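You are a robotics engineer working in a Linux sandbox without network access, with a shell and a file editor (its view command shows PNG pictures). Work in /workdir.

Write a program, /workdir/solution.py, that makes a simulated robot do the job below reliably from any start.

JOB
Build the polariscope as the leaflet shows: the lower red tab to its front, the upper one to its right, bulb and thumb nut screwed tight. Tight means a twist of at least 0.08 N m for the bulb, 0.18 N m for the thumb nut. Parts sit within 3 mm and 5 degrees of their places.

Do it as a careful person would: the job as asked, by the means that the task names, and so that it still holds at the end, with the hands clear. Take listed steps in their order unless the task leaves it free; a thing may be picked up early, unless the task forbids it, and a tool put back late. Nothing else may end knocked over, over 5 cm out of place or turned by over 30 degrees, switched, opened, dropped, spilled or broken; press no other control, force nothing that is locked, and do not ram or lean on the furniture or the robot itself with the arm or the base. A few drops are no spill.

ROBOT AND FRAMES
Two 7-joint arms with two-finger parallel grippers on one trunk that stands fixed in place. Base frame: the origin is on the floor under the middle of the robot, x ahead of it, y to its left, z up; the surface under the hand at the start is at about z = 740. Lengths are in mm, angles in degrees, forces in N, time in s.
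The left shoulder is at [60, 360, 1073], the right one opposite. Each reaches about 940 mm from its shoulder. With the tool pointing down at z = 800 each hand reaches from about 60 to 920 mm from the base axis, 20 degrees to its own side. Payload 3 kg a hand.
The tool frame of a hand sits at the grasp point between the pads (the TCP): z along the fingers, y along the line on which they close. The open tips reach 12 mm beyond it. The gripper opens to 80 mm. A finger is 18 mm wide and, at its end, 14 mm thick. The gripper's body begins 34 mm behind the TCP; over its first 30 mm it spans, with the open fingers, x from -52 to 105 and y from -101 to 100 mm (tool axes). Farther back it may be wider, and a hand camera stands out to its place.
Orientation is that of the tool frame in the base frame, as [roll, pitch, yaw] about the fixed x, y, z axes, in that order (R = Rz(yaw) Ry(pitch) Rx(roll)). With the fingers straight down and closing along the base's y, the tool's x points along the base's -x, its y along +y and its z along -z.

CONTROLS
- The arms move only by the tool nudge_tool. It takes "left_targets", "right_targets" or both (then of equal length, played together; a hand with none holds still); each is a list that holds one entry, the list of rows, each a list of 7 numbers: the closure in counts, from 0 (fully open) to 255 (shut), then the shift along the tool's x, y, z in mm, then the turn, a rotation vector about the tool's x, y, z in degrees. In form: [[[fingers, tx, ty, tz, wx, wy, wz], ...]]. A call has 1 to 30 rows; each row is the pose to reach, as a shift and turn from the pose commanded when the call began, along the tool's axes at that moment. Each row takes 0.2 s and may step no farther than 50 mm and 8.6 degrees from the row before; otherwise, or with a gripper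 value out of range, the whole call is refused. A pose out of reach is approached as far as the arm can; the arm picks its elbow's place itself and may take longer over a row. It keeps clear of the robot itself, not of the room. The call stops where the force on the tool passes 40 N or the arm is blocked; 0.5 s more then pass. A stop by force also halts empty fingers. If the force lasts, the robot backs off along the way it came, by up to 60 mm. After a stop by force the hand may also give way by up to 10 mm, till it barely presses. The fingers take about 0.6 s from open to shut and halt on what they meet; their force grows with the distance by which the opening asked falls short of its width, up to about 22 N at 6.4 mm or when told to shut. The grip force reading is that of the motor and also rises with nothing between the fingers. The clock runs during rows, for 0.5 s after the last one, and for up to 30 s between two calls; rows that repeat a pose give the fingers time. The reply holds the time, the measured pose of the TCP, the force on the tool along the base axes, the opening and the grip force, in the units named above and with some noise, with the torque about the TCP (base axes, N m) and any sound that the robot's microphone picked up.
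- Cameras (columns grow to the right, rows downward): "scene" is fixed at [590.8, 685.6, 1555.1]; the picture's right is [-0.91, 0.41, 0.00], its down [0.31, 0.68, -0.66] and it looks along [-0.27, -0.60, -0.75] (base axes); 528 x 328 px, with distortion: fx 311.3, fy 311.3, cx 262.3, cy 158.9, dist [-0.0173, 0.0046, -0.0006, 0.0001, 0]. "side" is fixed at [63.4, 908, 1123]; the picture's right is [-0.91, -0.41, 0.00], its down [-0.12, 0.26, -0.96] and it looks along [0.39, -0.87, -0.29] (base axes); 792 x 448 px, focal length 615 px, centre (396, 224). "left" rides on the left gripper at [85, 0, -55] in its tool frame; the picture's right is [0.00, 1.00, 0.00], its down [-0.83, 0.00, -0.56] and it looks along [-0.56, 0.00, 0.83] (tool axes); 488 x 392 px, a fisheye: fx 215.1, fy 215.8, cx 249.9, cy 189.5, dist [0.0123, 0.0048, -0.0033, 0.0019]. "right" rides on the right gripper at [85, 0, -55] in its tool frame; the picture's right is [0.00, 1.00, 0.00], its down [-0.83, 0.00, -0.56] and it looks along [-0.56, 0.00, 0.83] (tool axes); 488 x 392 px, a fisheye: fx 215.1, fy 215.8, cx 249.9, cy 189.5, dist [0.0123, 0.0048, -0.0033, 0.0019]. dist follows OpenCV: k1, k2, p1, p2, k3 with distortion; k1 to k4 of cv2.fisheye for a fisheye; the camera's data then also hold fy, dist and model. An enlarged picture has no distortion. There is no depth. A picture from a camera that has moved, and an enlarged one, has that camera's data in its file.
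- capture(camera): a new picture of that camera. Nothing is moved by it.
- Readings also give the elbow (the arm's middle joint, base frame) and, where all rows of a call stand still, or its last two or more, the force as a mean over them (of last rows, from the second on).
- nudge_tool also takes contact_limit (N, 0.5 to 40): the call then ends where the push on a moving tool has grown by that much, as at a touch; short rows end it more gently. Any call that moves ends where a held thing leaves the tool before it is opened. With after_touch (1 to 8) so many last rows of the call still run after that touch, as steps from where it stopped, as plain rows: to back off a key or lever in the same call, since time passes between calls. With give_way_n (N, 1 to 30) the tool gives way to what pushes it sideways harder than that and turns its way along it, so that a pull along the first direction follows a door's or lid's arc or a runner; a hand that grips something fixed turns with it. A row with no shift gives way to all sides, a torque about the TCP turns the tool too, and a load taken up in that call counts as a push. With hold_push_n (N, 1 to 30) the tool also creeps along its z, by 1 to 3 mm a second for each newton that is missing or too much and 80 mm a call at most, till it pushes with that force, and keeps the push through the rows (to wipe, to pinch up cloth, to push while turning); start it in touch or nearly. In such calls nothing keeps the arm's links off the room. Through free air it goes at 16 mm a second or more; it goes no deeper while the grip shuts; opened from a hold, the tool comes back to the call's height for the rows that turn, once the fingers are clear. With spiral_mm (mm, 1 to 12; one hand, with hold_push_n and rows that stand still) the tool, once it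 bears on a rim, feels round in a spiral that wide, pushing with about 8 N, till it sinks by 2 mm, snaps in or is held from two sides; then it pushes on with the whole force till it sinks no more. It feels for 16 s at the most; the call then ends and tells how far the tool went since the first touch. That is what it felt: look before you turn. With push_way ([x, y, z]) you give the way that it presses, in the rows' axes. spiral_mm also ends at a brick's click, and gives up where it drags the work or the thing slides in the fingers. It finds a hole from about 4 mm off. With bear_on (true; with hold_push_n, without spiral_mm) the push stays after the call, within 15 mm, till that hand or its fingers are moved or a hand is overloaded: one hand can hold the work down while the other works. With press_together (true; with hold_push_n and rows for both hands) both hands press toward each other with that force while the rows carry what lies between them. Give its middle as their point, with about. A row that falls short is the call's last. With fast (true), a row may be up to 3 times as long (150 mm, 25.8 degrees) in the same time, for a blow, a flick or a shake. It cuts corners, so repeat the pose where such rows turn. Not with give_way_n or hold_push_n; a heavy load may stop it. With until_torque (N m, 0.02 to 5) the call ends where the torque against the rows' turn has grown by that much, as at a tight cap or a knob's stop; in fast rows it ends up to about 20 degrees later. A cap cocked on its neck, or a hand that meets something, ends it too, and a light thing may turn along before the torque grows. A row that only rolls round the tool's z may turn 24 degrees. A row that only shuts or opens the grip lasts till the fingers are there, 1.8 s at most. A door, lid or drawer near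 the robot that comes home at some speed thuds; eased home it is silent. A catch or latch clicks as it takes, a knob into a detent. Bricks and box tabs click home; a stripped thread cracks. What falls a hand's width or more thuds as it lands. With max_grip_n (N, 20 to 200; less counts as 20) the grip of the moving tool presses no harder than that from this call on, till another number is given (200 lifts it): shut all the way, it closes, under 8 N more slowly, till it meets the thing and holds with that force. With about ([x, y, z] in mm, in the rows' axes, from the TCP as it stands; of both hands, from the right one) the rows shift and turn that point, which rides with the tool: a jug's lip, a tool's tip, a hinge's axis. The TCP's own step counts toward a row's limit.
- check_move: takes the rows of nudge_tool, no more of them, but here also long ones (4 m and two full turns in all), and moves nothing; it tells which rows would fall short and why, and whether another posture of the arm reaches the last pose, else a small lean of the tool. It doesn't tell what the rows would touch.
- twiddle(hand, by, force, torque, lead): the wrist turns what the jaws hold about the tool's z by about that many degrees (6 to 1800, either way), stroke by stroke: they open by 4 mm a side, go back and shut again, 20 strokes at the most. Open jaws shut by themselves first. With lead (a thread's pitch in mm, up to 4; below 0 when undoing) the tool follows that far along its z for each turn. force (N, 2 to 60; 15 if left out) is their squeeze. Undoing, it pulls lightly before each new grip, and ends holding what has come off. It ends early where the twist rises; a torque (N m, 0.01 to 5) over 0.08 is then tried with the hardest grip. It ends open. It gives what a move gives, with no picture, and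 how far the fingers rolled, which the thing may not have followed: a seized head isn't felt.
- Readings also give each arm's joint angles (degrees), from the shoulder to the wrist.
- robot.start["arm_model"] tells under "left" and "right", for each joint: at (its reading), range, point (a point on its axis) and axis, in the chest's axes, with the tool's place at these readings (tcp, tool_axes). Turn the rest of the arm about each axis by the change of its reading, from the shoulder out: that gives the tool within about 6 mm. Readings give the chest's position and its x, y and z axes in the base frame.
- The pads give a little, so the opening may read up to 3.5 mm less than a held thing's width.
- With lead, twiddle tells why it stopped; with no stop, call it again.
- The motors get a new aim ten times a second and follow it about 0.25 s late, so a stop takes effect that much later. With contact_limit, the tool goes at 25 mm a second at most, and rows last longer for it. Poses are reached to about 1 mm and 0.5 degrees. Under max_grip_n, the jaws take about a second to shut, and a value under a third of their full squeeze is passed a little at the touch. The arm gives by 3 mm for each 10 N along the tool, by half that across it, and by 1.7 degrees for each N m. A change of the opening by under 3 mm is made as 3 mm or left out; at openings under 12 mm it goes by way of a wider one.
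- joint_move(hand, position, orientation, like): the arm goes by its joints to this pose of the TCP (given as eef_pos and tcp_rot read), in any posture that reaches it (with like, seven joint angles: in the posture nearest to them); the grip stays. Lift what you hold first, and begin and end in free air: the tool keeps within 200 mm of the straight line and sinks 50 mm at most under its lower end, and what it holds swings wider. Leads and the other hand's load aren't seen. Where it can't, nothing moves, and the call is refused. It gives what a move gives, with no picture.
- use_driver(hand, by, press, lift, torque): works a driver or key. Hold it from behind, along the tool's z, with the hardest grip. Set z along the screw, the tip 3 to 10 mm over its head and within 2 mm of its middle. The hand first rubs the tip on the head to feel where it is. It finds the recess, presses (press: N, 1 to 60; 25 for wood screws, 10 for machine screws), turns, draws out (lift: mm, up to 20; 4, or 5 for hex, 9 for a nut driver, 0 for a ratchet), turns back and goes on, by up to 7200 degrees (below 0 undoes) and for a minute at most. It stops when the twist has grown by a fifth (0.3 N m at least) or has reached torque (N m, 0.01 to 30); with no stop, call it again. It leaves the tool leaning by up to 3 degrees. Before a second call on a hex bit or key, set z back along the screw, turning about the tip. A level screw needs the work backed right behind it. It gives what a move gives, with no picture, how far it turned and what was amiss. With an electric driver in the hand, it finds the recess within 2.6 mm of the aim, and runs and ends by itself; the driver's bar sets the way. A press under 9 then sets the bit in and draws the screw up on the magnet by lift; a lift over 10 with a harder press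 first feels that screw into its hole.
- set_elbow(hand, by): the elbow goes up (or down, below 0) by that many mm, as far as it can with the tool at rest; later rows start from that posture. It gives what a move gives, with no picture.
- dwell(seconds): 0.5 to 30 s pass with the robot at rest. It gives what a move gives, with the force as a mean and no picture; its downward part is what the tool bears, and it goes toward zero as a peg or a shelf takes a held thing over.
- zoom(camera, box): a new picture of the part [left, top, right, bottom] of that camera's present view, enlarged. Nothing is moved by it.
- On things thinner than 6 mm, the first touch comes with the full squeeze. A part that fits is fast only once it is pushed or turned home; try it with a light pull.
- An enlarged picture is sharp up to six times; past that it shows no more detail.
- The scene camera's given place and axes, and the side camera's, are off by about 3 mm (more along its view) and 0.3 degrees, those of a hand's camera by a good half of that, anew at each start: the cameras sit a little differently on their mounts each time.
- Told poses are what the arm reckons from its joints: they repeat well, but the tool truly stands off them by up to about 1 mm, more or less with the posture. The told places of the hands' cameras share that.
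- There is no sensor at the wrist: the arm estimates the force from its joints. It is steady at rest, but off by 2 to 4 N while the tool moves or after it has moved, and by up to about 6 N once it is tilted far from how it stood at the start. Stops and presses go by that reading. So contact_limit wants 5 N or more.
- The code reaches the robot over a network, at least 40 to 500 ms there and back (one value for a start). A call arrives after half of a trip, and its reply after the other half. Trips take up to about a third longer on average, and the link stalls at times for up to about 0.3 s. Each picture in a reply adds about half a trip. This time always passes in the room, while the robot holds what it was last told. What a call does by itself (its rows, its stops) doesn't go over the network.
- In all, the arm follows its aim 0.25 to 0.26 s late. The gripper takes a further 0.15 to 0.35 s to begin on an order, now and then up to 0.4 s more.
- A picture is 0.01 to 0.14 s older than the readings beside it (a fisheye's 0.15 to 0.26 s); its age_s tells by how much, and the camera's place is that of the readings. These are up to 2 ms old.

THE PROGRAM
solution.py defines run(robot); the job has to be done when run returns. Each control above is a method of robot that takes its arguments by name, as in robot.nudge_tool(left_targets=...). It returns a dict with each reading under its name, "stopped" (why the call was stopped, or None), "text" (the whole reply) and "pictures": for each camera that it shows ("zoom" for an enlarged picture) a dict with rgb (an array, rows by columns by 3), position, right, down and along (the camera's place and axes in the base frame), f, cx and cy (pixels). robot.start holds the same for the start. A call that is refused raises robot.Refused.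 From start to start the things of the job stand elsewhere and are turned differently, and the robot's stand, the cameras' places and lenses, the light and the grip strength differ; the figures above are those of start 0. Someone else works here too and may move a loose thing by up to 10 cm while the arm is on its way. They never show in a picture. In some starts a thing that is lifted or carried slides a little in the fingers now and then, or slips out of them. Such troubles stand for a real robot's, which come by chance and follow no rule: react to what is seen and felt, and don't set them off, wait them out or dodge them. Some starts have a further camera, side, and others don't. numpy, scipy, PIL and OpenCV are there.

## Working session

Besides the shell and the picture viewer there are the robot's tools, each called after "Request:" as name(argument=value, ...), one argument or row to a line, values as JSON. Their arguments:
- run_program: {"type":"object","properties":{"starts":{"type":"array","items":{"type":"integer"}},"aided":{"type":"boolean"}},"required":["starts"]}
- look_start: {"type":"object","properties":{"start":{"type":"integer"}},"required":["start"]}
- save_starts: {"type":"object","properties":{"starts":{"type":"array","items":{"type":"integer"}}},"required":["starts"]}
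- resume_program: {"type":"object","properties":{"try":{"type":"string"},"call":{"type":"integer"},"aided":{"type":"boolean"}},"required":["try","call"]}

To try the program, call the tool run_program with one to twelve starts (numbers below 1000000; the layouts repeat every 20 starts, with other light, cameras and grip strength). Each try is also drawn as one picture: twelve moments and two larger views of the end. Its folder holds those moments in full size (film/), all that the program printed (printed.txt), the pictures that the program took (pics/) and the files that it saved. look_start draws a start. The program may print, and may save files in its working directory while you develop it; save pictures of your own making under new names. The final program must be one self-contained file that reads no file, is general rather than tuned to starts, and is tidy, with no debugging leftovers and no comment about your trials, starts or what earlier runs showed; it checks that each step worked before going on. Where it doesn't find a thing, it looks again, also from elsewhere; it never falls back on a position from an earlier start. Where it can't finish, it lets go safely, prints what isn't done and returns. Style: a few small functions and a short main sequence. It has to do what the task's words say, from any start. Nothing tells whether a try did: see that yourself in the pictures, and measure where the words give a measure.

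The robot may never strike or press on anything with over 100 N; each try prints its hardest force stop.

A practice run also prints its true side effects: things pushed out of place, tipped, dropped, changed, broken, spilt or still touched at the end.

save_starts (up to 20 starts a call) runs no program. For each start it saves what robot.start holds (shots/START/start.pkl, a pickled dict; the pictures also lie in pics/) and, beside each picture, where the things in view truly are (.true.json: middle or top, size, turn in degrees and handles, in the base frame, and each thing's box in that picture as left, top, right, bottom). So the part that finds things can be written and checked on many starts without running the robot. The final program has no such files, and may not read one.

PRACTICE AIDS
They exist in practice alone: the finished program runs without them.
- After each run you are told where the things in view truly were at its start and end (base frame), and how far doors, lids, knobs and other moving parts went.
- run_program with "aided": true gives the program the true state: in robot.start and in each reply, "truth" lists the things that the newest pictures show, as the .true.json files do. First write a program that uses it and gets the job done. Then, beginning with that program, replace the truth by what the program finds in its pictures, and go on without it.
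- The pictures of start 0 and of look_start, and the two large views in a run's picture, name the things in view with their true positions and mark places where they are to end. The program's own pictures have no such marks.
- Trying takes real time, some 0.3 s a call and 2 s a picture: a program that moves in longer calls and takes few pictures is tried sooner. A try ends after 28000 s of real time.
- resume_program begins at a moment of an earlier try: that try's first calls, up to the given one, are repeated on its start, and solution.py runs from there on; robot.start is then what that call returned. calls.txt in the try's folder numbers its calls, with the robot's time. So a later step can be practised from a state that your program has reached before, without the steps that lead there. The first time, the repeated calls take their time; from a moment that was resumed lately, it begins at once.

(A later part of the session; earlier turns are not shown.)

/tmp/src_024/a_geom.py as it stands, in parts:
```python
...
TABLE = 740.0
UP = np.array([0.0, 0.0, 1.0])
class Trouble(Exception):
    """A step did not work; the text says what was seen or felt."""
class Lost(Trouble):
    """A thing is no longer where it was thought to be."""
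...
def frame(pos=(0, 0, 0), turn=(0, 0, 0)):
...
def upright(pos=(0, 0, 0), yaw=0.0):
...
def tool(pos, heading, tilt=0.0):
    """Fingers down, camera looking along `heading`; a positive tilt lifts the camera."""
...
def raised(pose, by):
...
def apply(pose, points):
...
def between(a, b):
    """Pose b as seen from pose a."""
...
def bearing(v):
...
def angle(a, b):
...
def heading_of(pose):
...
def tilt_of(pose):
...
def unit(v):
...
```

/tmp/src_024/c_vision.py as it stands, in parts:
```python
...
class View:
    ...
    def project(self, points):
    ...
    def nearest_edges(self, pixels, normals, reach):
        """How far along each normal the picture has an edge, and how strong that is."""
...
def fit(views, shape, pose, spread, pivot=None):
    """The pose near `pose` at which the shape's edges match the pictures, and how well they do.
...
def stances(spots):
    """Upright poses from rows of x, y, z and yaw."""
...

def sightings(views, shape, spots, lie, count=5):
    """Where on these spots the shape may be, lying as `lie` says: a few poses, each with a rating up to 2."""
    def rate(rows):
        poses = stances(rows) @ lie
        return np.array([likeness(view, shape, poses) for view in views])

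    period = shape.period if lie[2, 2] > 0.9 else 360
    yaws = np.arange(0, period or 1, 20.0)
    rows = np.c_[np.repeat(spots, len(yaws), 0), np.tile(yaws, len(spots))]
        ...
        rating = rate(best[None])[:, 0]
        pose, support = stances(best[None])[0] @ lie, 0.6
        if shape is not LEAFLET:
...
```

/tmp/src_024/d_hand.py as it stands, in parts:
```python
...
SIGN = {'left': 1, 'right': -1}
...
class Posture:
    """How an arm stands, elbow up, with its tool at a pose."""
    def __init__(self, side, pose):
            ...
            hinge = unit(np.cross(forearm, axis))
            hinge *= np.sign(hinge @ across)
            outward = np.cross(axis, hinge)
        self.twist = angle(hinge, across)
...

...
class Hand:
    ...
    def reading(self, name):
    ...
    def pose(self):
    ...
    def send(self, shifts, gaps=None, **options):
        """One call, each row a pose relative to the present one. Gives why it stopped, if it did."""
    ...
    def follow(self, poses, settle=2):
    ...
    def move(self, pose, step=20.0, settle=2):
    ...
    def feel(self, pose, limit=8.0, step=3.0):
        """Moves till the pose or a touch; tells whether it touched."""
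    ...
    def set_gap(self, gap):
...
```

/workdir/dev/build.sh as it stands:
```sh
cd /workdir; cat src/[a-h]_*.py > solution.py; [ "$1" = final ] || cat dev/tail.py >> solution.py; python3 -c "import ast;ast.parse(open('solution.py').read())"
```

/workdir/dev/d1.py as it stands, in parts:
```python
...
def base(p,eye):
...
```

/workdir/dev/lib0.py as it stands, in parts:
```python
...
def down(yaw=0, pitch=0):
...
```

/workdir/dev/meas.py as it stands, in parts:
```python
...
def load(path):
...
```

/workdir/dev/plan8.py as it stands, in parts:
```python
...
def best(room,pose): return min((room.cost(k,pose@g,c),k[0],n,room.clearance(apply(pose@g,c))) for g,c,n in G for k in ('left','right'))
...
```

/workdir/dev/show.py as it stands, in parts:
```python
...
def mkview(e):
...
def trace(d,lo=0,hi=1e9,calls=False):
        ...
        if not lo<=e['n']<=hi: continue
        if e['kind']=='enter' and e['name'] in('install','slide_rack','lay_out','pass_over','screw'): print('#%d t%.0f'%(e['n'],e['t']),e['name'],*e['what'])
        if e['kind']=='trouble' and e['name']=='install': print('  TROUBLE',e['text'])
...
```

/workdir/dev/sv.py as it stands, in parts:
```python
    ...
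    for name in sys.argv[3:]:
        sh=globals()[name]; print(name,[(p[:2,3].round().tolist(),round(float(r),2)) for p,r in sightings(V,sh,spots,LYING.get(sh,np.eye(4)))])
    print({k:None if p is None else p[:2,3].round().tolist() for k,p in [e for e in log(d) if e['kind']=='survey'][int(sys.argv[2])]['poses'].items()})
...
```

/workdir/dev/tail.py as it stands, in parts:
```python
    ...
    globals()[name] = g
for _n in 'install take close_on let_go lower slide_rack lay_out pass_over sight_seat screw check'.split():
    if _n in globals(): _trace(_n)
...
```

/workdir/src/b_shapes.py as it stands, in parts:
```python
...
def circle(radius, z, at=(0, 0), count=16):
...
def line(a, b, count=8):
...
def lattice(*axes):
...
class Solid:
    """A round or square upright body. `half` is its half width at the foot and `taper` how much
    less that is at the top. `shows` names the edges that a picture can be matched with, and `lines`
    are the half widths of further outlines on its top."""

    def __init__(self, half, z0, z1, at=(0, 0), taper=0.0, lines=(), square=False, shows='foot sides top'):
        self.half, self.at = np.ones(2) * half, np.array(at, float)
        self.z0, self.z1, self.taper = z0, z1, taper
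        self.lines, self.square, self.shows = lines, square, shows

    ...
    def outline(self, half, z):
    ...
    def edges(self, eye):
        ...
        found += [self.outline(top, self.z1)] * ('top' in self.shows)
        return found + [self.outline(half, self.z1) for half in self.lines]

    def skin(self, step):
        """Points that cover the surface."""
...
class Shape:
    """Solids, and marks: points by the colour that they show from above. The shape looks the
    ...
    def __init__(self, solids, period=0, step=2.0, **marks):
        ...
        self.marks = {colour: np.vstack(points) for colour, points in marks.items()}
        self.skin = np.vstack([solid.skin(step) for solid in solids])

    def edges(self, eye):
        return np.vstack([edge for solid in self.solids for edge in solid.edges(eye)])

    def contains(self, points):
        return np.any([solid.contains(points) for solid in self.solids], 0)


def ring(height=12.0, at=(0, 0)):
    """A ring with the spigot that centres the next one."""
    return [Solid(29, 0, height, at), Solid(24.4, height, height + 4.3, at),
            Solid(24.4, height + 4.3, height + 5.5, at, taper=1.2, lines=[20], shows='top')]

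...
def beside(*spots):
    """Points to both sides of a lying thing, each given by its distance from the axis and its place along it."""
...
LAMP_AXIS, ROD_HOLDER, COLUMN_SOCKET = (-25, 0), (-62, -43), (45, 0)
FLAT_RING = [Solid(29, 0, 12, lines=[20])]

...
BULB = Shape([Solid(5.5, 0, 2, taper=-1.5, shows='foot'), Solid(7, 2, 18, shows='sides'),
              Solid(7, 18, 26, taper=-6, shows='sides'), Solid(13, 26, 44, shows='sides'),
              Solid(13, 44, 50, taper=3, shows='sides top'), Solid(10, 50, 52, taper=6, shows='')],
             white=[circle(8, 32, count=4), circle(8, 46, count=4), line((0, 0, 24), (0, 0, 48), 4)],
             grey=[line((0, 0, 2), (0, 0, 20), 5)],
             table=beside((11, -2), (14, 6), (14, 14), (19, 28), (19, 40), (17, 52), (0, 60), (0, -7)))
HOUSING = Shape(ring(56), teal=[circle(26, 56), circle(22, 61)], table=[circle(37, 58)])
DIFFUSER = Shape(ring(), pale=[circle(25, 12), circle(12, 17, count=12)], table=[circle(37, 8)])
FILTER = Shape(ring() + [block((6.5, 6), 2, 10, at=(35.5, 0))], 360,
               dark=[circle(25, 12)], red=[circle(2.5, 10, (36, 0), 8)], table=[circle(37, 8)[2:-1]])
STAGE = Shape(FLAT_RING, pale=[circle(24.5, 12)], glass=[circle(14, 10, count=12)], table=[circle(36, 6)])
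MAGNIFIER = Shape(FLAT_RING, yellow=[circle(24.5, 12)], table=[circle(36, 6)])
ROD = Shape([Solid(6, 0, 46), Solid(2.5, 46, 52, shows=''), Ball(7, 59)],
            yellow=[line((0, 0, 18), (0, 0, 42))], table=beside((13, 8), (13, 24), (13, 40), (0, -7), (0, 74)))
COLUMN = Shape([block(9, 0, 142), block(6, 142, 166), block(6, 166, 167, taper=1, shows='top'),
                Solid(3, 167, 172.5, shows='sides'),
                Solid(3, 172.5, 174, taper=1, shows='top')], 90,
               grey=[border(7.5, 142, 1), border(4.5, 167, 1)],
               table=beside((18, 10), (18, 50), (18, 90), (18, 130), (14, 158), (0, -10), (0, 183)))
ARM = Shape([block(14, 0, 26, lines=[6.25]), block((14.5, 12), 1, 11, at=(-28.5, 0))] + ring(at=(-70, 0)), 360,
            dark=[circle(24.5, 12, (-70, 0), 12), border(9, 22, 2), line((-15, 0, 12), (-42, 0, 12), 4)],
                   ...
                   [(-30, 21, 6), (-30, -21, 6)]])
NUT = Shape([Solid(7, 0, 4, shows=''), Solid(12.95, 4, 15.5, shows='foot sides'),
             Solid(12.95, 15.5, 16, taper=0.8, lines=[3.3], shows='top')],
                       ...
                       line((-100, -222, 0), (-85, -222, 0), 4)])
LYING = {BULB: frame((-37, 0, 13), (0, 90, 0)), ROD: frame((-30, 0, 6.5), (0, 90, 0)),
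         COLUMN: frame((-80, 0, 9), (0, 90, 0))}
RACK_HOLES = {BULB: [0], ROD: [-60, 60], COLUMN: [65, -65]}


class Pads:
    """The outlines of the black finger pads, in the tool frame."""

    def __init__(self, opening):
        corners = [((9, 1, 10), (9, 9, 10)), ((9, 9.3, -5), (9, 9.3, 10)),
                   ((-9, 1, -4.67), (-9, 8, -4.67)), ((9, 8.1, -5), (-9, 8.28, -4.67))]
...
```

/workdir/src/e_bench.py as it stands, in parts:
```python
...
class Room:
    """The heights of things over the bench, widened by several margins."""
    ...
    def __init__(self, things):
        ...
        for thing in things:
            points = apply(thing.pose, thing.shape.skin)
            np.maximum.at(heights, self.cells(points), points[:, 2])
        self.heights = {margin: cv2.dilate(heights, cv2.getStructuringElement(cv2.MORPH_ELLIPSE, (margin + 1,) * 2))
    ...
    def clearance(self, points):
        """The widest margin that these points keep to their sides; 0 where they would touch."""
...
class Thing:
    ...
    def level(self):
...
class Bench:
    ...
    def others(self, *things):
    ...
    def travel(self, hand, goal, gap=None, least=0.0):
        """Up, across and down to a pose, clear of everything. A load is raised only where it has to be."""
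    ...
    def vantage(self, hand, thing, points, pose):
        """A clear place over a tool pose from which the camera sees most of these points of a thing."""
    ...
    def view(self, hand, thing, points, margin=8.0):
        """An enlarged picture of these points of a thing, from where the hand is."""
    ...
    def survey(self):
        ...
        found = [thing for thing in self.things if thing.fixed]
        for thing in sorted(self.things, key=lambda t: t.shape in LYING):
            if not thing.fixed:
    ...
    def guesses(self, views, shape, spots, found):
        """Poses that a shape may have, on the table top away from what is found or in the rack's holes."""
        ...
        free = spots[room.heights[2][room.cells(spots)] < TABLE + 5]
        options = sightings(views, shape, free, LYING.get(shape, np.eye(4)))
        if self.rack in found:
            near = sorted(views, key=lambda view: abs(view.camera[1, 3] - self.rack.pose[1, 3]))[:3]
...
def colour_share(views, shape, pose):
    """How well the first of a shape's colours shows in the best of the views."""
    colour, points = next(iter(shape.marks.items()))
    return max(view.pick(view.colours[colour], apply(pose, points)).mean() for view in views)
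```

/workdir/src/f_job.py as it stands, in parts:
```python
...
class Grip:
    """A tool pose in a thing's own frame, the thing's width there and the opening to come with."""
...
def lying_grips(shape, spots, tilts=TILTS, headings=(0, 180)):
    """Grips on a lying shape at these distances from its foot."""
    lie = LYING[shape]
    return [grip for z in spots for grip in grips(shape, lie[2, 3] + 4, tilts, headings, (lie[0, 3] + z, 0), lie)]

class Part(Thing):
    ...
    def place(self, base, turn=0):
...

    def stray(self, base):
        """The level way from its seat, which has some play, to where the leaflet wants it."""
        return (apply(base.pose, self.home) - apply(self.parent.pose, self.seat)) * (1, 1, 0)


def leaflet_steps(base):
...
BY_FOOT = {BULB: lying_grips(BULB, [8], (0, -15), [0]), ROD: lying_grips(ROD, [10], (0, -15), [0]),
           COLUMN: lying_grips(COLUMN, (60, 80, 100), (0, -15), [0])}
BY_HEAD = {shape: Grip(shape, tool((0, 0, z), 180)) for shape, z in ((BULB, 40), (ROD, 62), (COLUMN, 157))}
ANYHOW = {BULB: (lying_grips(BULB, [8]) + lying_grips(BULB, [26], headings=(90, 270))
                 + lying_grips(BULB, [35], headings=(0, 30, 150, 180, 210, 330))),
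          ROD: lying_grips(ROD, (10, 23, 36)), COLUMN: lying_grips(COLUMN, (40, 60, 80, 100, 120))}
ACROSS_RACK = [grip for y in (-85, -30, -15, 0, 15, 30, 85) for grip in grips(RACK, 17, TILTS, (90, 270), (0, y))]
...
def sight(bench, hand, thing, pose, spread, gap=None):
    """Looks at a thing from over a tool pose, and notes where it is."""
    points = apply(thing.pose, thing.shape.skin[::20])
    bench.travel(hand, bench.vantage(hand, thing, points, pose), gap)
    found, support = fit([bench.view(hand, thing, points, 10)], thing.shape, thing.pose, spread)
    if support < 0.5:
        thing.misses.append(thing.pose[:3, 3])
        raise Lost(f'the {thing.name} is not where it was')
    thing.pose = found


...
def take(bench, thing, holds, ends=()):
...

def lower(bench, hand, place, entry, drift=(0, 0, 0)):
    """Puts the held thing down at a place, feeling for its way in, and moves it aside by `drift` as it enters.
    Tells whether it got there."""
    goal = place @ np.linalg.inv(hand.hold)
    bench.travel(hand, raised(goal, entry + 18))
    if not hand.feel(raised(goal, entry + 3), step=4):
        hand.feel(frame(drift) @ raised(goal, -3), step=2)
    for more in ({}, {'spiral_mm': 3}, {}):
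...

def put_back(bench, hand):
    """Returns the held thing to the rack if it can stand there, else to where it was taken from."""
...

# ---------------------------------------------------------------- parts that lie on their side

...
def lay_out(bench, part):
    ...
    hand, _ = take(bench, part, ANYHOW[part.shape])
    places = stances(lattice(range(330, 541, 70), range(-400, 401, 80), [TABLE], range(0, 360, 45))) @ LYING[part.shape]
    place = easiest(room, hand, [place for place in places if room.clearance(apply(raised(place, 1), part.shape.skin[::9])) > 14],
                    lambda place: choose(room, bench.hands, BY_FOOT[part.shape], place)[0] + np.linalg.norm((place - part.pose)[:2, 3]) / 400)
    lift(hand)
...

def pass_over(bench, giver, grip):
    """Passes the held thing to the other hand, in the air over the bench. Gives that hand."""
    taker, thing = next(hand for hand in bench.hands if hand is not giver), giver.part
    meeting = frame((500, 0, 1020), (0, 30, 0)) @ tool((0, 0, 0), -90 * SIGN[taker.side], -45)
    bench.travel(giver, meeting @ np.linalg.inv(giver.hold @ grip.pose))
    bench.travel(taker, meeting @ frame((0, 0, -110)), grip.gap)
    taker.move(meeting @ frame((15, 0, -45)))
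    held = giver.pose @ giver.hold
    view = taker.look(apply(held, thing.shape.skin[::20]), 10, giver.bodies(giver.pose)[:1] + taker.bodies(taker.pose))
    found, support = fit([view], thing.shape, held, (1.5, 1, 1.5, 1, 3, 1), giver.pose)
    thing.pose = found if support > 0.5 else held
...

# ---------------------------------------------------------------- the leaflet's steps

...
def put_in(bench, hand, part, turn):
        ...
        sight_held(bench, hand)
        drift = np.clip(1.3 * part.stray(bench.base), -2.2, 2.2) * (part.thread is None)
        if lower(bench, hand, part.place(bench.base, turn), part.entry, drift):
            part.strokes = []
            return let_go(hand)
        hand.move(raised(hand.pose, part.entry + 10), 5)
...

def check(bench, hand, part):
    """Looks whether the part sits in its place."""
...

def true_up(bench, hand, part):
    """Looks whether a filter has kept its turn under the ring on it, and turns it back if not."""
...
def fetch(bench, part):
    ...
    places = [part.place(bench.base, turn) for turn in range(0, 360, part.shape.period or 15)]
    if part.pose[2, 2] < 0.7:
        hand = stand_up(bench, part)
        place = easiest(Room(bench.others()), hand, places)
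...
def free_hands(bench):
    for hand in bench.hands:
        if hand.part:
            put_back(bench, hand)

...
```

View /workdir/pics/sheet.png

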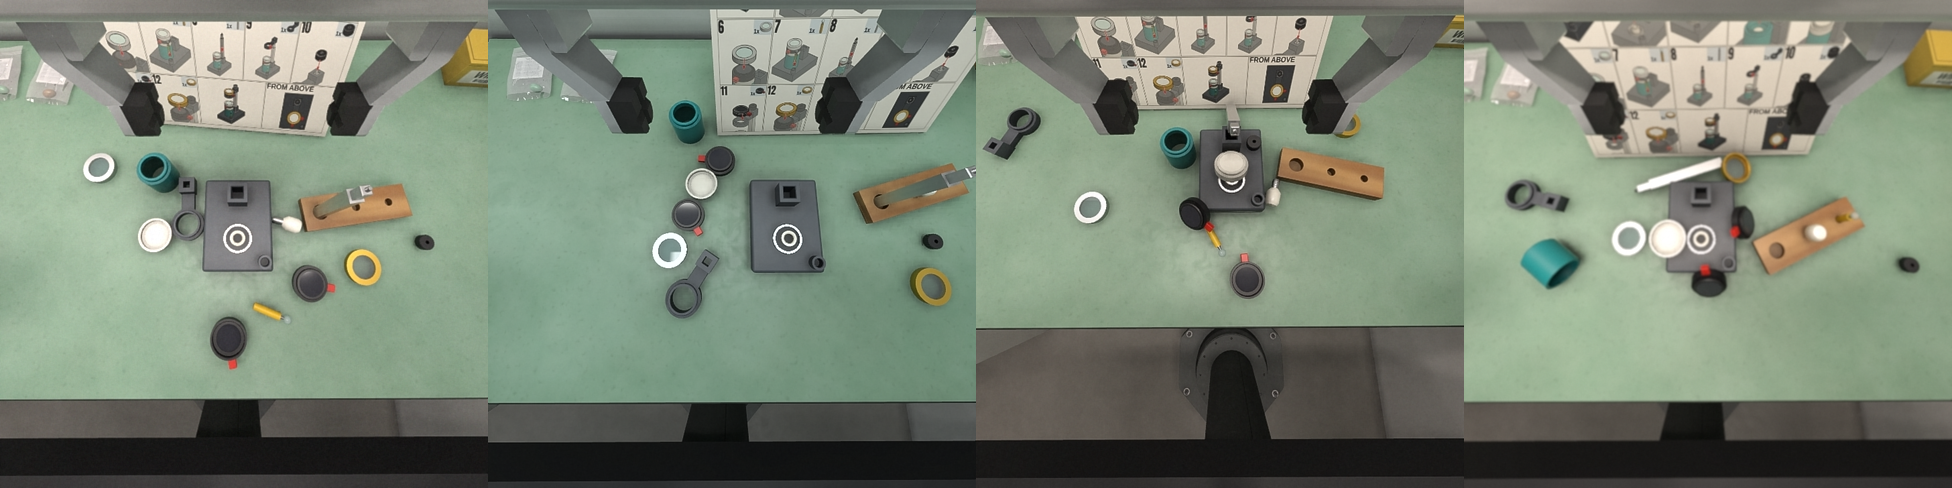

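```bash
cd /workdir; cat > /tmp/t1.py <<'E'
import sys; sys.path.insert(0,'dev')
from show import *
F=[e for e in log('runs/025_start4') if e['kind']=='fit']
for k in (13,16):
    e=F[k]; v=mkview(e); FL=frame((0,0,61.5),(180,0,0))
    P,s=fit([v],Shape([Solid(29,0,56)]),e['after']@FL,(3,3,.7,.2,.2,0)); print(P[:3,3].round(1),s)
    for z in (0,1):
      out=[]
      for r in np.arange(23.5,28,.5):
        pts=apply(P,circle(r,z,count=60)); d=apply(P,circle(r+.1,z,count=60)); px=v.project(pts); n=unit(v.project(d)-px); g,st=v.nearest_edges(px,n,2); out.append('%.1f:%.2f'%(r,np.mean((st>3)*np.exp(-g**2))))
      print(z,*out)
for taker in ('right','left'):
  giver='left' if taker=='right' else 'right'
  for x in (450,550):
    for roll in range(0,360,45):
        M=frame((x,0,1080))@tool((0,0,0),-90*SIGN[taker],-90)@upright(yaw=roll)
        a=Posture(taker,M); out=[]
        for r2 in (90,-90):
            b=Posture(giver,M@upright(yaw=r2)@frame(turn=(180,0,0))); out.append('giver%d roll %4.0f cam %s'%(r2,b.roll,(M@upright(yaw=r2))[:3,0].round(1)))
        if taker=='right' and x==450 or roll==0: print(taker,x,roll,'cam',M[:3,0].round(1),'tw %.0f bend %.0f roll %4.0f st %.0f'%(a.twist,a.bend,a.roll,a.stretch),*out)
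import pickle
print([ (j['range']) for j in pickle.load(open('shots/0/start.pkl','rb'))['arm_model']['left']['joints']] if 0 else str(pickle.load(open('shots/0/start.pkl','rb'))['arm_model']['left'])[:900])
E
python3 /tmp/t1.py
```

```text
[400.4  55.9 800.6] 0.9094095950145586
0 23.5:0.06 24.0:0.26 24.5:0.26 25.0:0.19 25.5:0.04 26.0:0.96 26.5:0.00 27.0:0.00 27.5:0.00
1 23.5:0.06 24.0:0.09 24.5:0.02 25.0:0.89 25.5:0.07 26.0:0.20 26.5:0.26 27.0:0.14 27.5:0.00
[400.5  56.  800.6] 0.8841405842753203
0 23.5:0.08 24.0:0.21 24.5:0.24 25.0:0.20 25.5:0.03 26.0:0.97 26.5:0.00 27.0:0.00 27.5:0.00
1 23.5:0.07 24.0:0.07 24.5:0.02 25.0:0.88 25.5:0.06 26.0:0.19 26.5:0.27 27.0:0.12 27.5:0.00
right 450 0 cam [ 0.  0. -1.] tw 72 bend -82 roll   23 st 457 giver90 roll  113 cam [-1.  0. -0.] giver-90 roll  -67 cam [ 1. -0. -0.]
right 450 45 cam [-0.7  0.  -0.7] tw 72 bend -82 roll   68 st 457 giver90 roll -202 cam [-0.7  0.   0.7] giver-90 roll  -22 cam [ 0.7  0.  -0.7]
right 450 90 cam [-1.  0. -0.] tw 72 bend -82 roll  113 st 457 giver90 roll -157 cam [-0. -0.  1.] giver-90 roll   23 cam [ 0.  0. -1.]
right 450 135 cam [-0.7  0.   0.7] tw 72 bend -82 roll -202 st 457 giver90 roll -112 cam [ 0.7 -0.   0.7] giver-90 roll   68 cam [-0.7  0.  -0.7]
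right 450 180 cam [-0. -0.  1.] tw 72 bend -82 roll -157 st 457 giver90 roll  -67 cam [ 1. -0.  0.] giver-90 roll  113 cam [-1.  0.  0.]
right 450 225 cam [ 0.7 -0.   0.7] tw 72 bend -82 roll -112 st 457 giver90 roll  -22 cam [ 0.7 -0.  -0.7] giver-90 roll -202 cam [-0.7 -0.   0.7]
right 450 270 cam [ 1. -0.  0.] tw 72 bend -82 roll  -67 st 457 giver90 roll   23 cam [ 0.  0. -1.] giver-90 roll -157 cam [-0. -0.  1.]
right 450 315 cam [ 0.7 -0.  -0.7] tw 72 bend -82 roll  -22 st 457 giver90 roll   68 cam [-0.7  0.  -0.7] giver-90 roll -112 cam [ 0.7 -0.   0.7]
right 550 0 cam [ 0.  0. -1.] tw 77 bend -81 roll   36 st 567 giver90 roll  126 cam [-1.  0. -0.] giver-90 roll  -54 cam [ 1. -0. -0.]
left 450 0 cam [ 0. -0. -1.] tw 72 bend -82 roll   23 st 457 giver90 roll  -67 cam [ 1.  0. -0.] giver-90 roll  113 cam [-1. -0. -0.]
left 550 0 cam [ 0. -0. -1.] tw 77 bend -81 roll   36 st 567 giver90 roll  -54 cam [ 1.  0. -0.] giver-90 roll  126 cam [-1. -0. -0.]
{'at': [12.06, 2.23, 5.03, 114.21, -0.2, 63.57, 17.19], 'range': [[-164.0, 164.0], [-99.0, 99.0], [-164.0, 164.0], [6.0, 174.0], [-164.0, 164.0], [-33.0, 179.0], [-209.0, 119.0]], 'point': [[60.0, 360.0, 0.0], [60.0, 360.0, 0.0], [72.0, 357.4, 315.8], [150.8, 333.2, 312.6], [514.5, 221.1, 215.5], [514.5, 221.1, 215.5], [598.6, 195.1, 108.5]], 'axis': [[0.0, 0.0, -1.0], [0.2089, 0.9779, 0.0], [-0.038, 0.0081, -0.9992], [0.2937, 0.9559, -0.0034], [-0.8555, 0.2645, 0.4451], [0.2952, 0.9554, -0.0003], [0.0, 0.0003, 1.0]], 'slides': [False, False, False, False, False, False, False], 'tcp': [598.6, 195.1, 8.5], 'tool_axes': [[-1.0, -0.0003, 0.0], [-0.0003, 1.0, -0.0003], [0.0, -0.0003, -1.0]]}
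```

```bash
cd /workdir; python3 - <<'E'
def sub(p,*pairs):
    s=open(p).read()
    for a,b in pairs:
        assert s.count(a)==1,(p,s.count(a),a)
        s=s.replace(a,b)
    open(p,'w').write(s)
s=open('src/b_shapes.py').read()
a=s.index("             white=[circle(8, 32"); b=s.index("HOUSING = ")
s=s[:a]+"             white=[circle(8, 32, count=4), circle(8, 46, count=4), line((0, 0, 24), (0, 0, 48), 4)])\n"+s[b:]
a=s.index("LYING = {"); b=s.index("RACK_HOLES = ")
s=s[:a]+'''LYING = {
    BULB: BULB.lying(37, 13, white=[BULB.marks['white']], grey=[line((0, 0, 2), (0, 0, 20), 5)],
                     table=beside((11, -2), (14, 6), (14, 14), (19, 28), (19, 40), (17, 52), (0, 60), (0, -7))),
    HOUSING: HOUSING.lying(28, 29, teal=beside(*lattice([0, 12, 24], [4, 28, 52])),
                           table=beside((36, 4), (36, 28), (36, 52), (0, -12), (18, -10), (18, 70), (0, 72))),
    ROD: ROD.lying(30, 6.5, yellow=[line((0, 0, 2), (0, 0, 44))],
                   table=beside((13, 8), (13, 24), (13, 40), (0, -7), (8, 49), (0, 74))),
    COLUMN: COLUMN.lying(80, 9, grey=beside(*lattice([4], range(5, 142, 15)), (0, 150), (0, 162)),
                         table=beside(*lattice([17], range(10, 142, 30)), (12, 152), (12, 165), (0, -10), (0, 183)))}
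'''+s[b:]
open('src/b_shapes.py','w').write(s)
sub('src/b_shapes.py',
(""", table=beside((13, 8), (13, 24), (13, 40), (0, -7), (0, 74)))""",")"),
(""",
               table=beside((18, 10), (18, 50), (18, 90), (18, 130), (14, 158), (0, -10), (0, 183)))""",")"),
("""        self.skin = np.vstack([solid.skin(step) for solid in solids])
""",'''        self.skin = np.vstack([solid.skin(step) for solid in solids])
        self.lie = np.eye(4)                                           # its pose over a spot of the table
        self.flip = frame(self.skin[:, 2].max() * UP, (180, 0, 0))     # the same, upside down

    def lying(self, middle, height, **marks):
        """The shape on its side, with the point `middle` of its axis `height` over the spot."""
        shape = Shape(self.solids, 360, **marks)
        shape.lie = frame((-middle, 0, height), (0, 90, 0))
        return shape
'''),
("""    are the half widths of further outlines on its top.\"\"\"

    def __init__(self, half, z0, z1, at=(0, 0), taper=0.0, lines=(), square=False, shows='foot sides top'):""",
"""    and `under` are the half widths of further outlines on its top and on its foot.\"\"\"

    def __init__(self, half, z0, z1, at=(0, 0), taper=0.0, lines=(), under=(), square=False, shows='foot sides top'):"""),
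("self.lines, self.square, self.shows = lines, square, shows","self.lines, self.under, self.square, self.shows = lines, under, square, shows"),
("""        return found + [self.outline(half, self.z1) for half in self.lines]""",
"""        found += [self.outline(half, self.z0) for half in self.under]
        return found + [self.outline(half, self.z1) for half in self.lines]"""),
("[Solid(29, 0, height, at), Solid(24.4","[Solid(29, 0, height, at, under=[26]), Solid(24.4"),
("Solid(29, 0, 12, lines=[20])","Solid(29, 0, 12, lines=[20], under=[26])"),
("Solid(7, 0, 4, shows='')","Solid(7, 0, 4, under=[3.3], shows='foot')"),
)
sub('src/c_vision.py',
('''def sightings(views, shape, spots, lie, count=5):
    """Where on these spots the shape may be, lying as `lie` says: a few poses, each with a rating up to 2."""
    def rate(rows):
        poses = stances(rows) @ lie
''','''def sightings(views, shape, spots, count=5):
    """Where on these spots the shape may be: a few poses, each with a rating up to 2."""
    def rate(rows):
        poses = stances(rows) @ shape.lie
'''),
("    period = shape.period if lie[2, 2] > 0.9 else 360\n","    period = shape.period\n"),
("stances(best[None])[0] @ lie, 0.6","stances(best[None])[0] @ shape.lie, 0.6"),
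)
sub('src/d_hand.py',
("""            hinge *= np.sign(hinge @ across)
""","""            if hinge @ across < 0 and angle(forearm, axis) < 50:
                hinge = -hinge
"""))
sub('src/e_bench.py',
("""        options = sightings(views, shape, free, LYING.get(shape, np.eye(4)))
""","""        options = [] if shape in RACK_HOLES else sightings(views, shape, free)
        if shape in LYING:
            options += [(pose, rating - 0.2 * (shape is not BULB)) for pose, rating in sightings(views, LYING[shape], free)]
"""),
("key=lambda t: t.shape in LYING)","key=lambda t: t.shape in RACK_HOLES)"),
('''"""How well the first of a shape's colours shows in the best of the views."""
    colour, points = next(iter(shape.marks.items()))''','''"""How well a shape's one colour shows in the best of the views."""
    (colour, points), = shape.marks.items()'''),
)
sub('src/f_job.py',
("    lie = LYING[shape]\n","    lie = LYING[shape].lie\n"),
("""           COLUMN: lying_grips(COLUMN, (60, 80, 100), (0, -15), [0])}
BY_HEAD = {shape: Grip(shape, tool((0, 0, z), 180)) for shape, z in ((BULB, 40), (ROD, 62), (COLUMN, 157))}
""","""           HOUSING: lying_grips(HOUSING, [10], (0, -15), [0]), COLUMN: lying_grips(COLUMN, (60, 80, 100), (0, -15), [0])}
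BY_HEAD = {shape: Grip(shape, tool((0, 0, z), 180)) for shape, z in ((BULB, 40), (HOUSING, 44), (ROD, 62), (COLUMN, 157))}
"""),
("""          ROD: lying_grips(ROD, (10, 23, 36)),""","""          HOUSING: lying_grips(HOUSING, [28]), ROD: lying_grips(ROD, (10, 23, 36)),
         """),
("""    found, support = fit([bench.view(hand, thing, points, 10)], thing.shape, thing.pose, spread)
    if support < 0.5:
        thing.misses.append(thing.pose[:3, 3])
        raise Lost(f'the {thing.name} is not where it was')
    thing.pose = found
""","""    view, guesses = bench.view(hand, thing, points, 10), [thing.pose]
    if thing.on_table() and abs(thing.pose[2, 2]) > 0.9 and isinstance(thing, Part):
        guesses.append(thing.pose @ thing.shape.flip)
    found, support = max((fit([view], thing.shape, guess, spread) for guess in guesses),
                         key=lambda option: option[1] + 0.03 * option[0][2, 2])
    if support < 0.5:
        thing.misses.append(thing.pose[:3, 3])
        raise Lost(f'the {thing.name} is not where it was')
    thing.pose = found
    if found[:3, 2] @ guesses[0][:3, 2] < 0:
        raise Trouble('it lies the other way up')
"""),
("""def lower(bench, hand, place, entry, drift=(0, 0, 0)):
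    \"\"\"Puts the held thing down at a place, feeling for its way in, and moves it aside by `drift` as it enters.
    Tells whether it got there.\"\"\"
""","""def lower(bench, hand, place, entry):
    \"\"\"Puts the held thing down at a place, feeling for its way in. Tells whether it got there.\"\"\"
"""),
("hand.feel(frame(drift) @ raised(goal, -3), step=2)","hand.feel(raised(goal, -3), step=2)"),
("""        drift = np.clip(1.3 * part.stray(bench.base), -2.2, 2.2) * (part.thread is None)
        if lower(bench, hand, part.place(bench.base, turn), part.entry, drift):
            part.strokes = []
""","""        if lower(bench, hand, part.place(bench.base, turn), part.entry):
            if part.is_ring():
                aside = (apply(bench.base.pose, part.home) - (hand.pose @ hand.hold)[:3, 3]) * (1, 1, 0)
                hand.move(frame(np.clip(aside, -2.5, 2.5) + 0.3 * UP) @ hand.pose)
            part.strokes = []
"""),
('''
    def stray(self, base):
        """The level way from its seat, which has some play, to where the leaflet wants it."""
        return (apply(base.pose, self.home) - apply(self.parent.pose, self.seat)) * (1, 1, 0)
''','''
    def is_ring(self):
        return self.shape in (HOUSING, DIFFUSER, FILTER, STAGE, MAGNIFIER)
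'''),
)
s=open('src/f_job.py').read()
a=s.index('def put_back'); b=s.index('# ---------------------------------------------------------------- parts that lie')
s=s[:a]+'''def free_places(room, shape, lie):
    """Places on the table with room for a shape that rests as `lie` says."""
    places = stances(lattice(range(330, 541, 70), range(-400, 401, 80), [TABLE], range(0, 360, 45))) @ lie
    return [place for place in places if room.clearance(apply(raised(place, 1), shape.skin[::9])) > 14]


def put_away(bench, hand):
    """Stands the held part in the rack if it has a hole there, else puts it on the table, the way up that it is."""
    part, room, held = hand.part, Room(bench.others()), hand.pose @ hand.hold
    axis_along_tool = abs(hand.hold[2, 2]) > 0.7
    if part.shape in RACK_HOLES and axis_along_tool:
        holes = RACK_HOLES[part.shape][:1]
        places, entry = [bench.rack.pose @ upright((0, y, 6), turn) for y in holes for turn in range(0, 360, 30)], 15
    elif axis_along_tool:
        places, entry = free_places(room, part.shape, part.shape.flip if hand.hold[2, 2] > 0 else np.eye(4)), 0
    else:
        places, entry = free_places(room, part.shape, LYING[part.shape].lie), 0
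    lower(bench, hand, easiest(room, hand, places, lambda place: np.linalg.norm((place - held)[:2, 3]) / 200), entry)
    let_go(hand)


'''+s[b:]
a=s.index("    places = stances(lattice(range(330, 541, 70), range(-400, 401, 80), [TABLE], range(0, 360, 45))) @ LYING"); b=s.index("                    lambda place: choose(room, bench.hands, BY_FOOT")
s=s[:a]+"    place = easiest(room, hand, free_places(room, part.shape, LYING[part.shape].lie),\n"+s[b:]
a=s.index('def pass_over'); b=s.index("    taker.move(meeting @ frame((15, 0, -45)))")
s=s[:a]+'''def pass_over(bench, giver, grip):
    """Passes the held thing to the other hand, in the air over the bench. Gives that hand."""
    taker, thing = next(hand for hand in bench.hands if hand is not giver), giver.part
    if (giver.hold @ grip.pose)[2, 2] < -0.7:
        meeting = tool((450, 0, 1080), 90 * SIGN[taker.side], 90)
    else:
        meeting = frame((500, 0, 1020), (0, 30, 0)) @ tool((0, 0, 0), -90 * SIGN[taker.side], -45)
    bench.travel(giver, meeting @ np.linalg.inv(giver.hold @ grip.pose))
    bench.travel(taker, meeting @ frame((0, 0, -110)), grip.gap)
'''+s[b:]
a=s.index("# ---------------------------------------------------------------- the leaflet's steps")
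s=s[:a]+'''def turn_over(bench, part):
    """Takes a part that is upside down and passes it to the other hand, which comes crosswise from below."""
    square = [grip for grip in part.grips if tilt_of(grip.pose) < 1]
    by_foot = {}
    for grip in square:
        if any(abs(grip.pose[:3, 1] @ other.pose[:3, 1]) < 0.1 for other in square):
            by_foot[Grip(part.shape, tool((0, 0, 0), heading_of(grip.pose)) @ frame((0, 0, 2), (0, 180, 0)))] = grip
    hand, _ = take(bench, part, list(by_foot))
    lift(hand)
    across = np.linalg.inv(hand.hold)[:3, 1] * SIGN[hand.side]
    return pass_over(bench, hand, max(square, key=lambda grip: grip.pose[:3, 0] @ across))


'''+s[a:]
open('src/f_job.py','w').write(s)
E
python3 dev/map.py 14 19
```

```text
(no output)
```

```bash
cd /workdir; python3 - <<'E'
def sub(p,*pairs):
    s=open(p).read()
    for a,b in pairs:
        assert s.count(a)==1,(p,s.count(a),a)
        s=s.replace(a,b)
    open(p,'w').write(s)
s=open('src/f_job.py').read()
a=s.index('def turn_over'); b=s.index("# ---------------------------------------------------------------- the leaflet's steps")
s=s[:a]+'''def turn_over(bench, part):
    """Takes a part that is upside down. The other hand takes it over, crosswise, and puts it down upright."""
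    shape, square = part.shape, [grip for grip in part.grips if tilt_of(grip.pose) < 1]
    holds = [grip for grip in grips(shape, shape.flip[2, 3] - 3, lie=shape.flip)
             if grip.width < 60 and any(abs(grip.pose[:3, 1] @ other.pose[:3, 1]) < 0.1 for other in square)]
    hand, _ = take(bench, part, holds)
    lift(hand)
    across = -SIGN[hand.side] * np.linalg.inv(hand.hold)[:3, 0]
    put_away(bench, pass_over(bench, hand, max(square, key=lambda grip: grip.pose[:3, 1] @ across)))


'''+s[b:]
a=s.index('def check'); b=s.index('def true_up')
s=s[:a]+'''def misfit(bench, hand, part):
    """Looks at a part in its place. Gives how far it is off and too high, and how far it leans and is turned."""
    place = raised(part.place(bench.base), -part.thread[0] if part.thread else 0)
    period, radius = part.shape.period, part.shape.solids[0].half[0]
    over = tool(apply(part.pose, (0, 0, part.grips[0].pose[2, 3])), heading_of(hand.pose))
    sight(bench, hand, part, over, (1.5, 1.5, 1.5, 2, 2, 3 * bool(period)))
    error = between(place, part.pose)
    off = min(np.linalg.norm(error[:2, 3]), np.linalg.norm(between(bench.base.pose, part.pose)[:2, 3] - part.home[:2]))
    lean = angle(error[:3, 2], UP)
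    yaw = abs((bearing(error[:3, 0]) + period / 2) % period - period / 2) if period else 0
    return off, error[2, 3] + radius * np.radians(lean), lean, yaw


def press_home(bench, hand, part):
    """Presses with shut fingers on the high side of a ring that sits askew."""
    spot = apply(part.pose, part.shape.flip[:3, 3]) - 24 * unit(part.pose[:3, 2] * (1, 1, 0))
    hand.set_gap(0)
    bench.travel(hand, tool(spot + 24 * UP, heading_of(hand.pose)))
    hand.feel(raised(hand.pose, -20), 8, 1.5)


def check(bench, hand, part):
    """Makes sure that a part sits in its place."""
    off, high, lean, yaw = misfit(bench, hand, part)
    if part.is_ring() and off < 2.8 and high > 1.8:
        press_home(bench, hand, part)
        off, high, lean, yaw = misfit(bench, hand, part)
    if off > 2.8 or high > 2.4 or lean > 4.5 or yaw > 4:
        raise Trouble(f'it sits {off:.1f} mm off and {high:.1f} mm high, leaning by {lean:.1f} and turned by {yaw:.1f} degrees')
    part.fixed = True
    part.level()


'''+s[b:]
open('src/f_job.py','w').write(s)
sub('src/f_job.py',
("if thing.on_table() and abs(thing.pose[2, 2]) > 0.9 and isinstance(thing, Part):","if isinstance(thing, Part) and points[:, 2].min() < TABLE + 3 and abs(thing.pose[2, 2]) > 0.9:"),
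("    points = apply(thing.pose, thing.shape.skin[::20])\n    bench.travel(hand, bench.vantage(hand, thing, points, pose), gap)",
 "    points = apply(thing.pose, thing.shape.skin)\n    bench.travel(hand, bench.vantage(hand, thing, points[::20], pose), gap)"),
("""    if part.pose[2, 2] < 0.7:
        hand = stand_up""","""    if part.pose[2, 2] < -0.7:
        turn_over(bench, part)
    if part.pose[2, 2] < 0.7:
        hand = stand_up"""),
("""        if hand.part:
            put_back(bench, hand)""","""        if hand.part is bench.rack or hand.part and hand.part.fixed:
            let_go(hand)
        elif hand.part:
            put_away(bench, hand)"""),
)
E
cat >> dev/tail.py <<'E'
_install = install
def install(bench, part):
    if _DROP.get(part.name): _arm_drop(bench, part)
    return _install(bench, part)
def _arm_drop(bench, part):
    for hand in bench.hands:
        def drop(poses, settle=2, hand=hand):
            if hand.part is not part or not _DROP.get(part.name) or len(poses) < 6: return Hand.follow(hand, poses, settle)
            k = max(2, int(_DROP.pop(part.name) * min(len(poses), 22))); rows = poses[:k + 3]; g = min(hand.reading('opening') + 20, 80)
            hand.part = part.pose = None
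            hand.send([between(hand.pose, q) for q in rows], [0] * (k - 2) + [g] * (len(rows) - k + 2)); hand.gap = g
            raise Lost('DROPPED')
        hand.follow = drop
_DROP = {}
E
sed -i "s/for _n in 'install take/for _n in 'turn_over press_home put_away install take/" dev/tail.py; sed -i "s/in('install','slide_rack'/in('turn_over','press_home','put_away','install','slide_rack'/" dev/show.py; sed -i 's/sightings(V,sh,spots,LYING.get(sh,np.eye(4)))/sightings(V,sh,spots)/; s/sh=globals()\[name\]/sh=eval(name)/' dev/sv.py; sh dev/build.sh; cat dev/vis.py | head -40
```

```text
import sys; sys.path[:0]=['dev','src']
from data import *
import glob,time
for f in sorted(glob.glob('src/[a-e]_*.py')): exec(compile(open(f).read(),f,'exec'))
np.set_printoptions(precision=2,suppress=True,linewidth=170)
def campose(p):
    C=np.eye(4); C[:3]=np.array([p['right'],p['down'],p['along'],p['position']]).T
    u,_,v=np.linalg.svd(C[:3,:3]); C[:3,:3]=u@v; return C
def overlay(view,items,scale=1.5,gamma=.7):
    im=cv2.resize((255*(view.rgb/255)**gamma).astype(np.uint8),None,fx=scale,fy=scale,interpolation=cv2.INTER_CUBIC)
    for shape,pose in items:
        P,n=view.visible_edges(shape,pose)
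        if not len(P): continue
        uv=view.project(apply(pose,P)); o,g=view.nearest_edges(uv,n,2)
        for u,a,b in zip(uv,o,g): cv2.circle(im,tuple(int(x*16) for x in (u+.5)*scale-.5),14,(0,255,0) if abs(a)<1 and b>3 else (255,0,0),-1,cv2.LINE_AA,4)
    return im[::-1,::-1].copy()
def true_pose(t):
    n=t['name']; c=np.array(t['centre']); y=t['yaw']; foot=t['foot_top_z'][0]
    d=lambda a:np.array([np.cos(np.radians(a)),np.sin(np.radians(a)),0])
    at=np.array([c[0],c[1],foot])
    if n=='polariscope base': return 'base',upright(at,y+90)
    if n=='parts rack': return 'rack',upright(at,y+90)
    if n=='leaflet': return 'leaflet',upright(at,y+90)
    if n=='polarising filter': return 'filter',upright(at-6.5*d(y-90),y-90)
    if n=='filter arm': return 'arm',upright(at+42.5*d(y+90),y+90)
    if n=='bulb' and t['tilt']>45: return 'lying',upright(c-26*d(y+90),y+90)@frame(turn=(0,90,0))
    k={'lamp housing':'housing','diffuser ring':'diffuser','stage ring':'stage','magnifier ring':'magnifier','thumb nut':'nut','bulb':'bulb','conoscope rod':'rod','square column':'column'}.get(n)
    return k,upright(at,y)
SH=dict(base=BASE,rack=RACK,filter=FILTER,arm=ARM,lying=BULB,bulb=BULB,housing=HOUSING,diffuser=DIFFUSER,stage=STAGE,magnifier=MAGNIFIER,nut=NUT,rod=ROD,column=COLUMN)
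```

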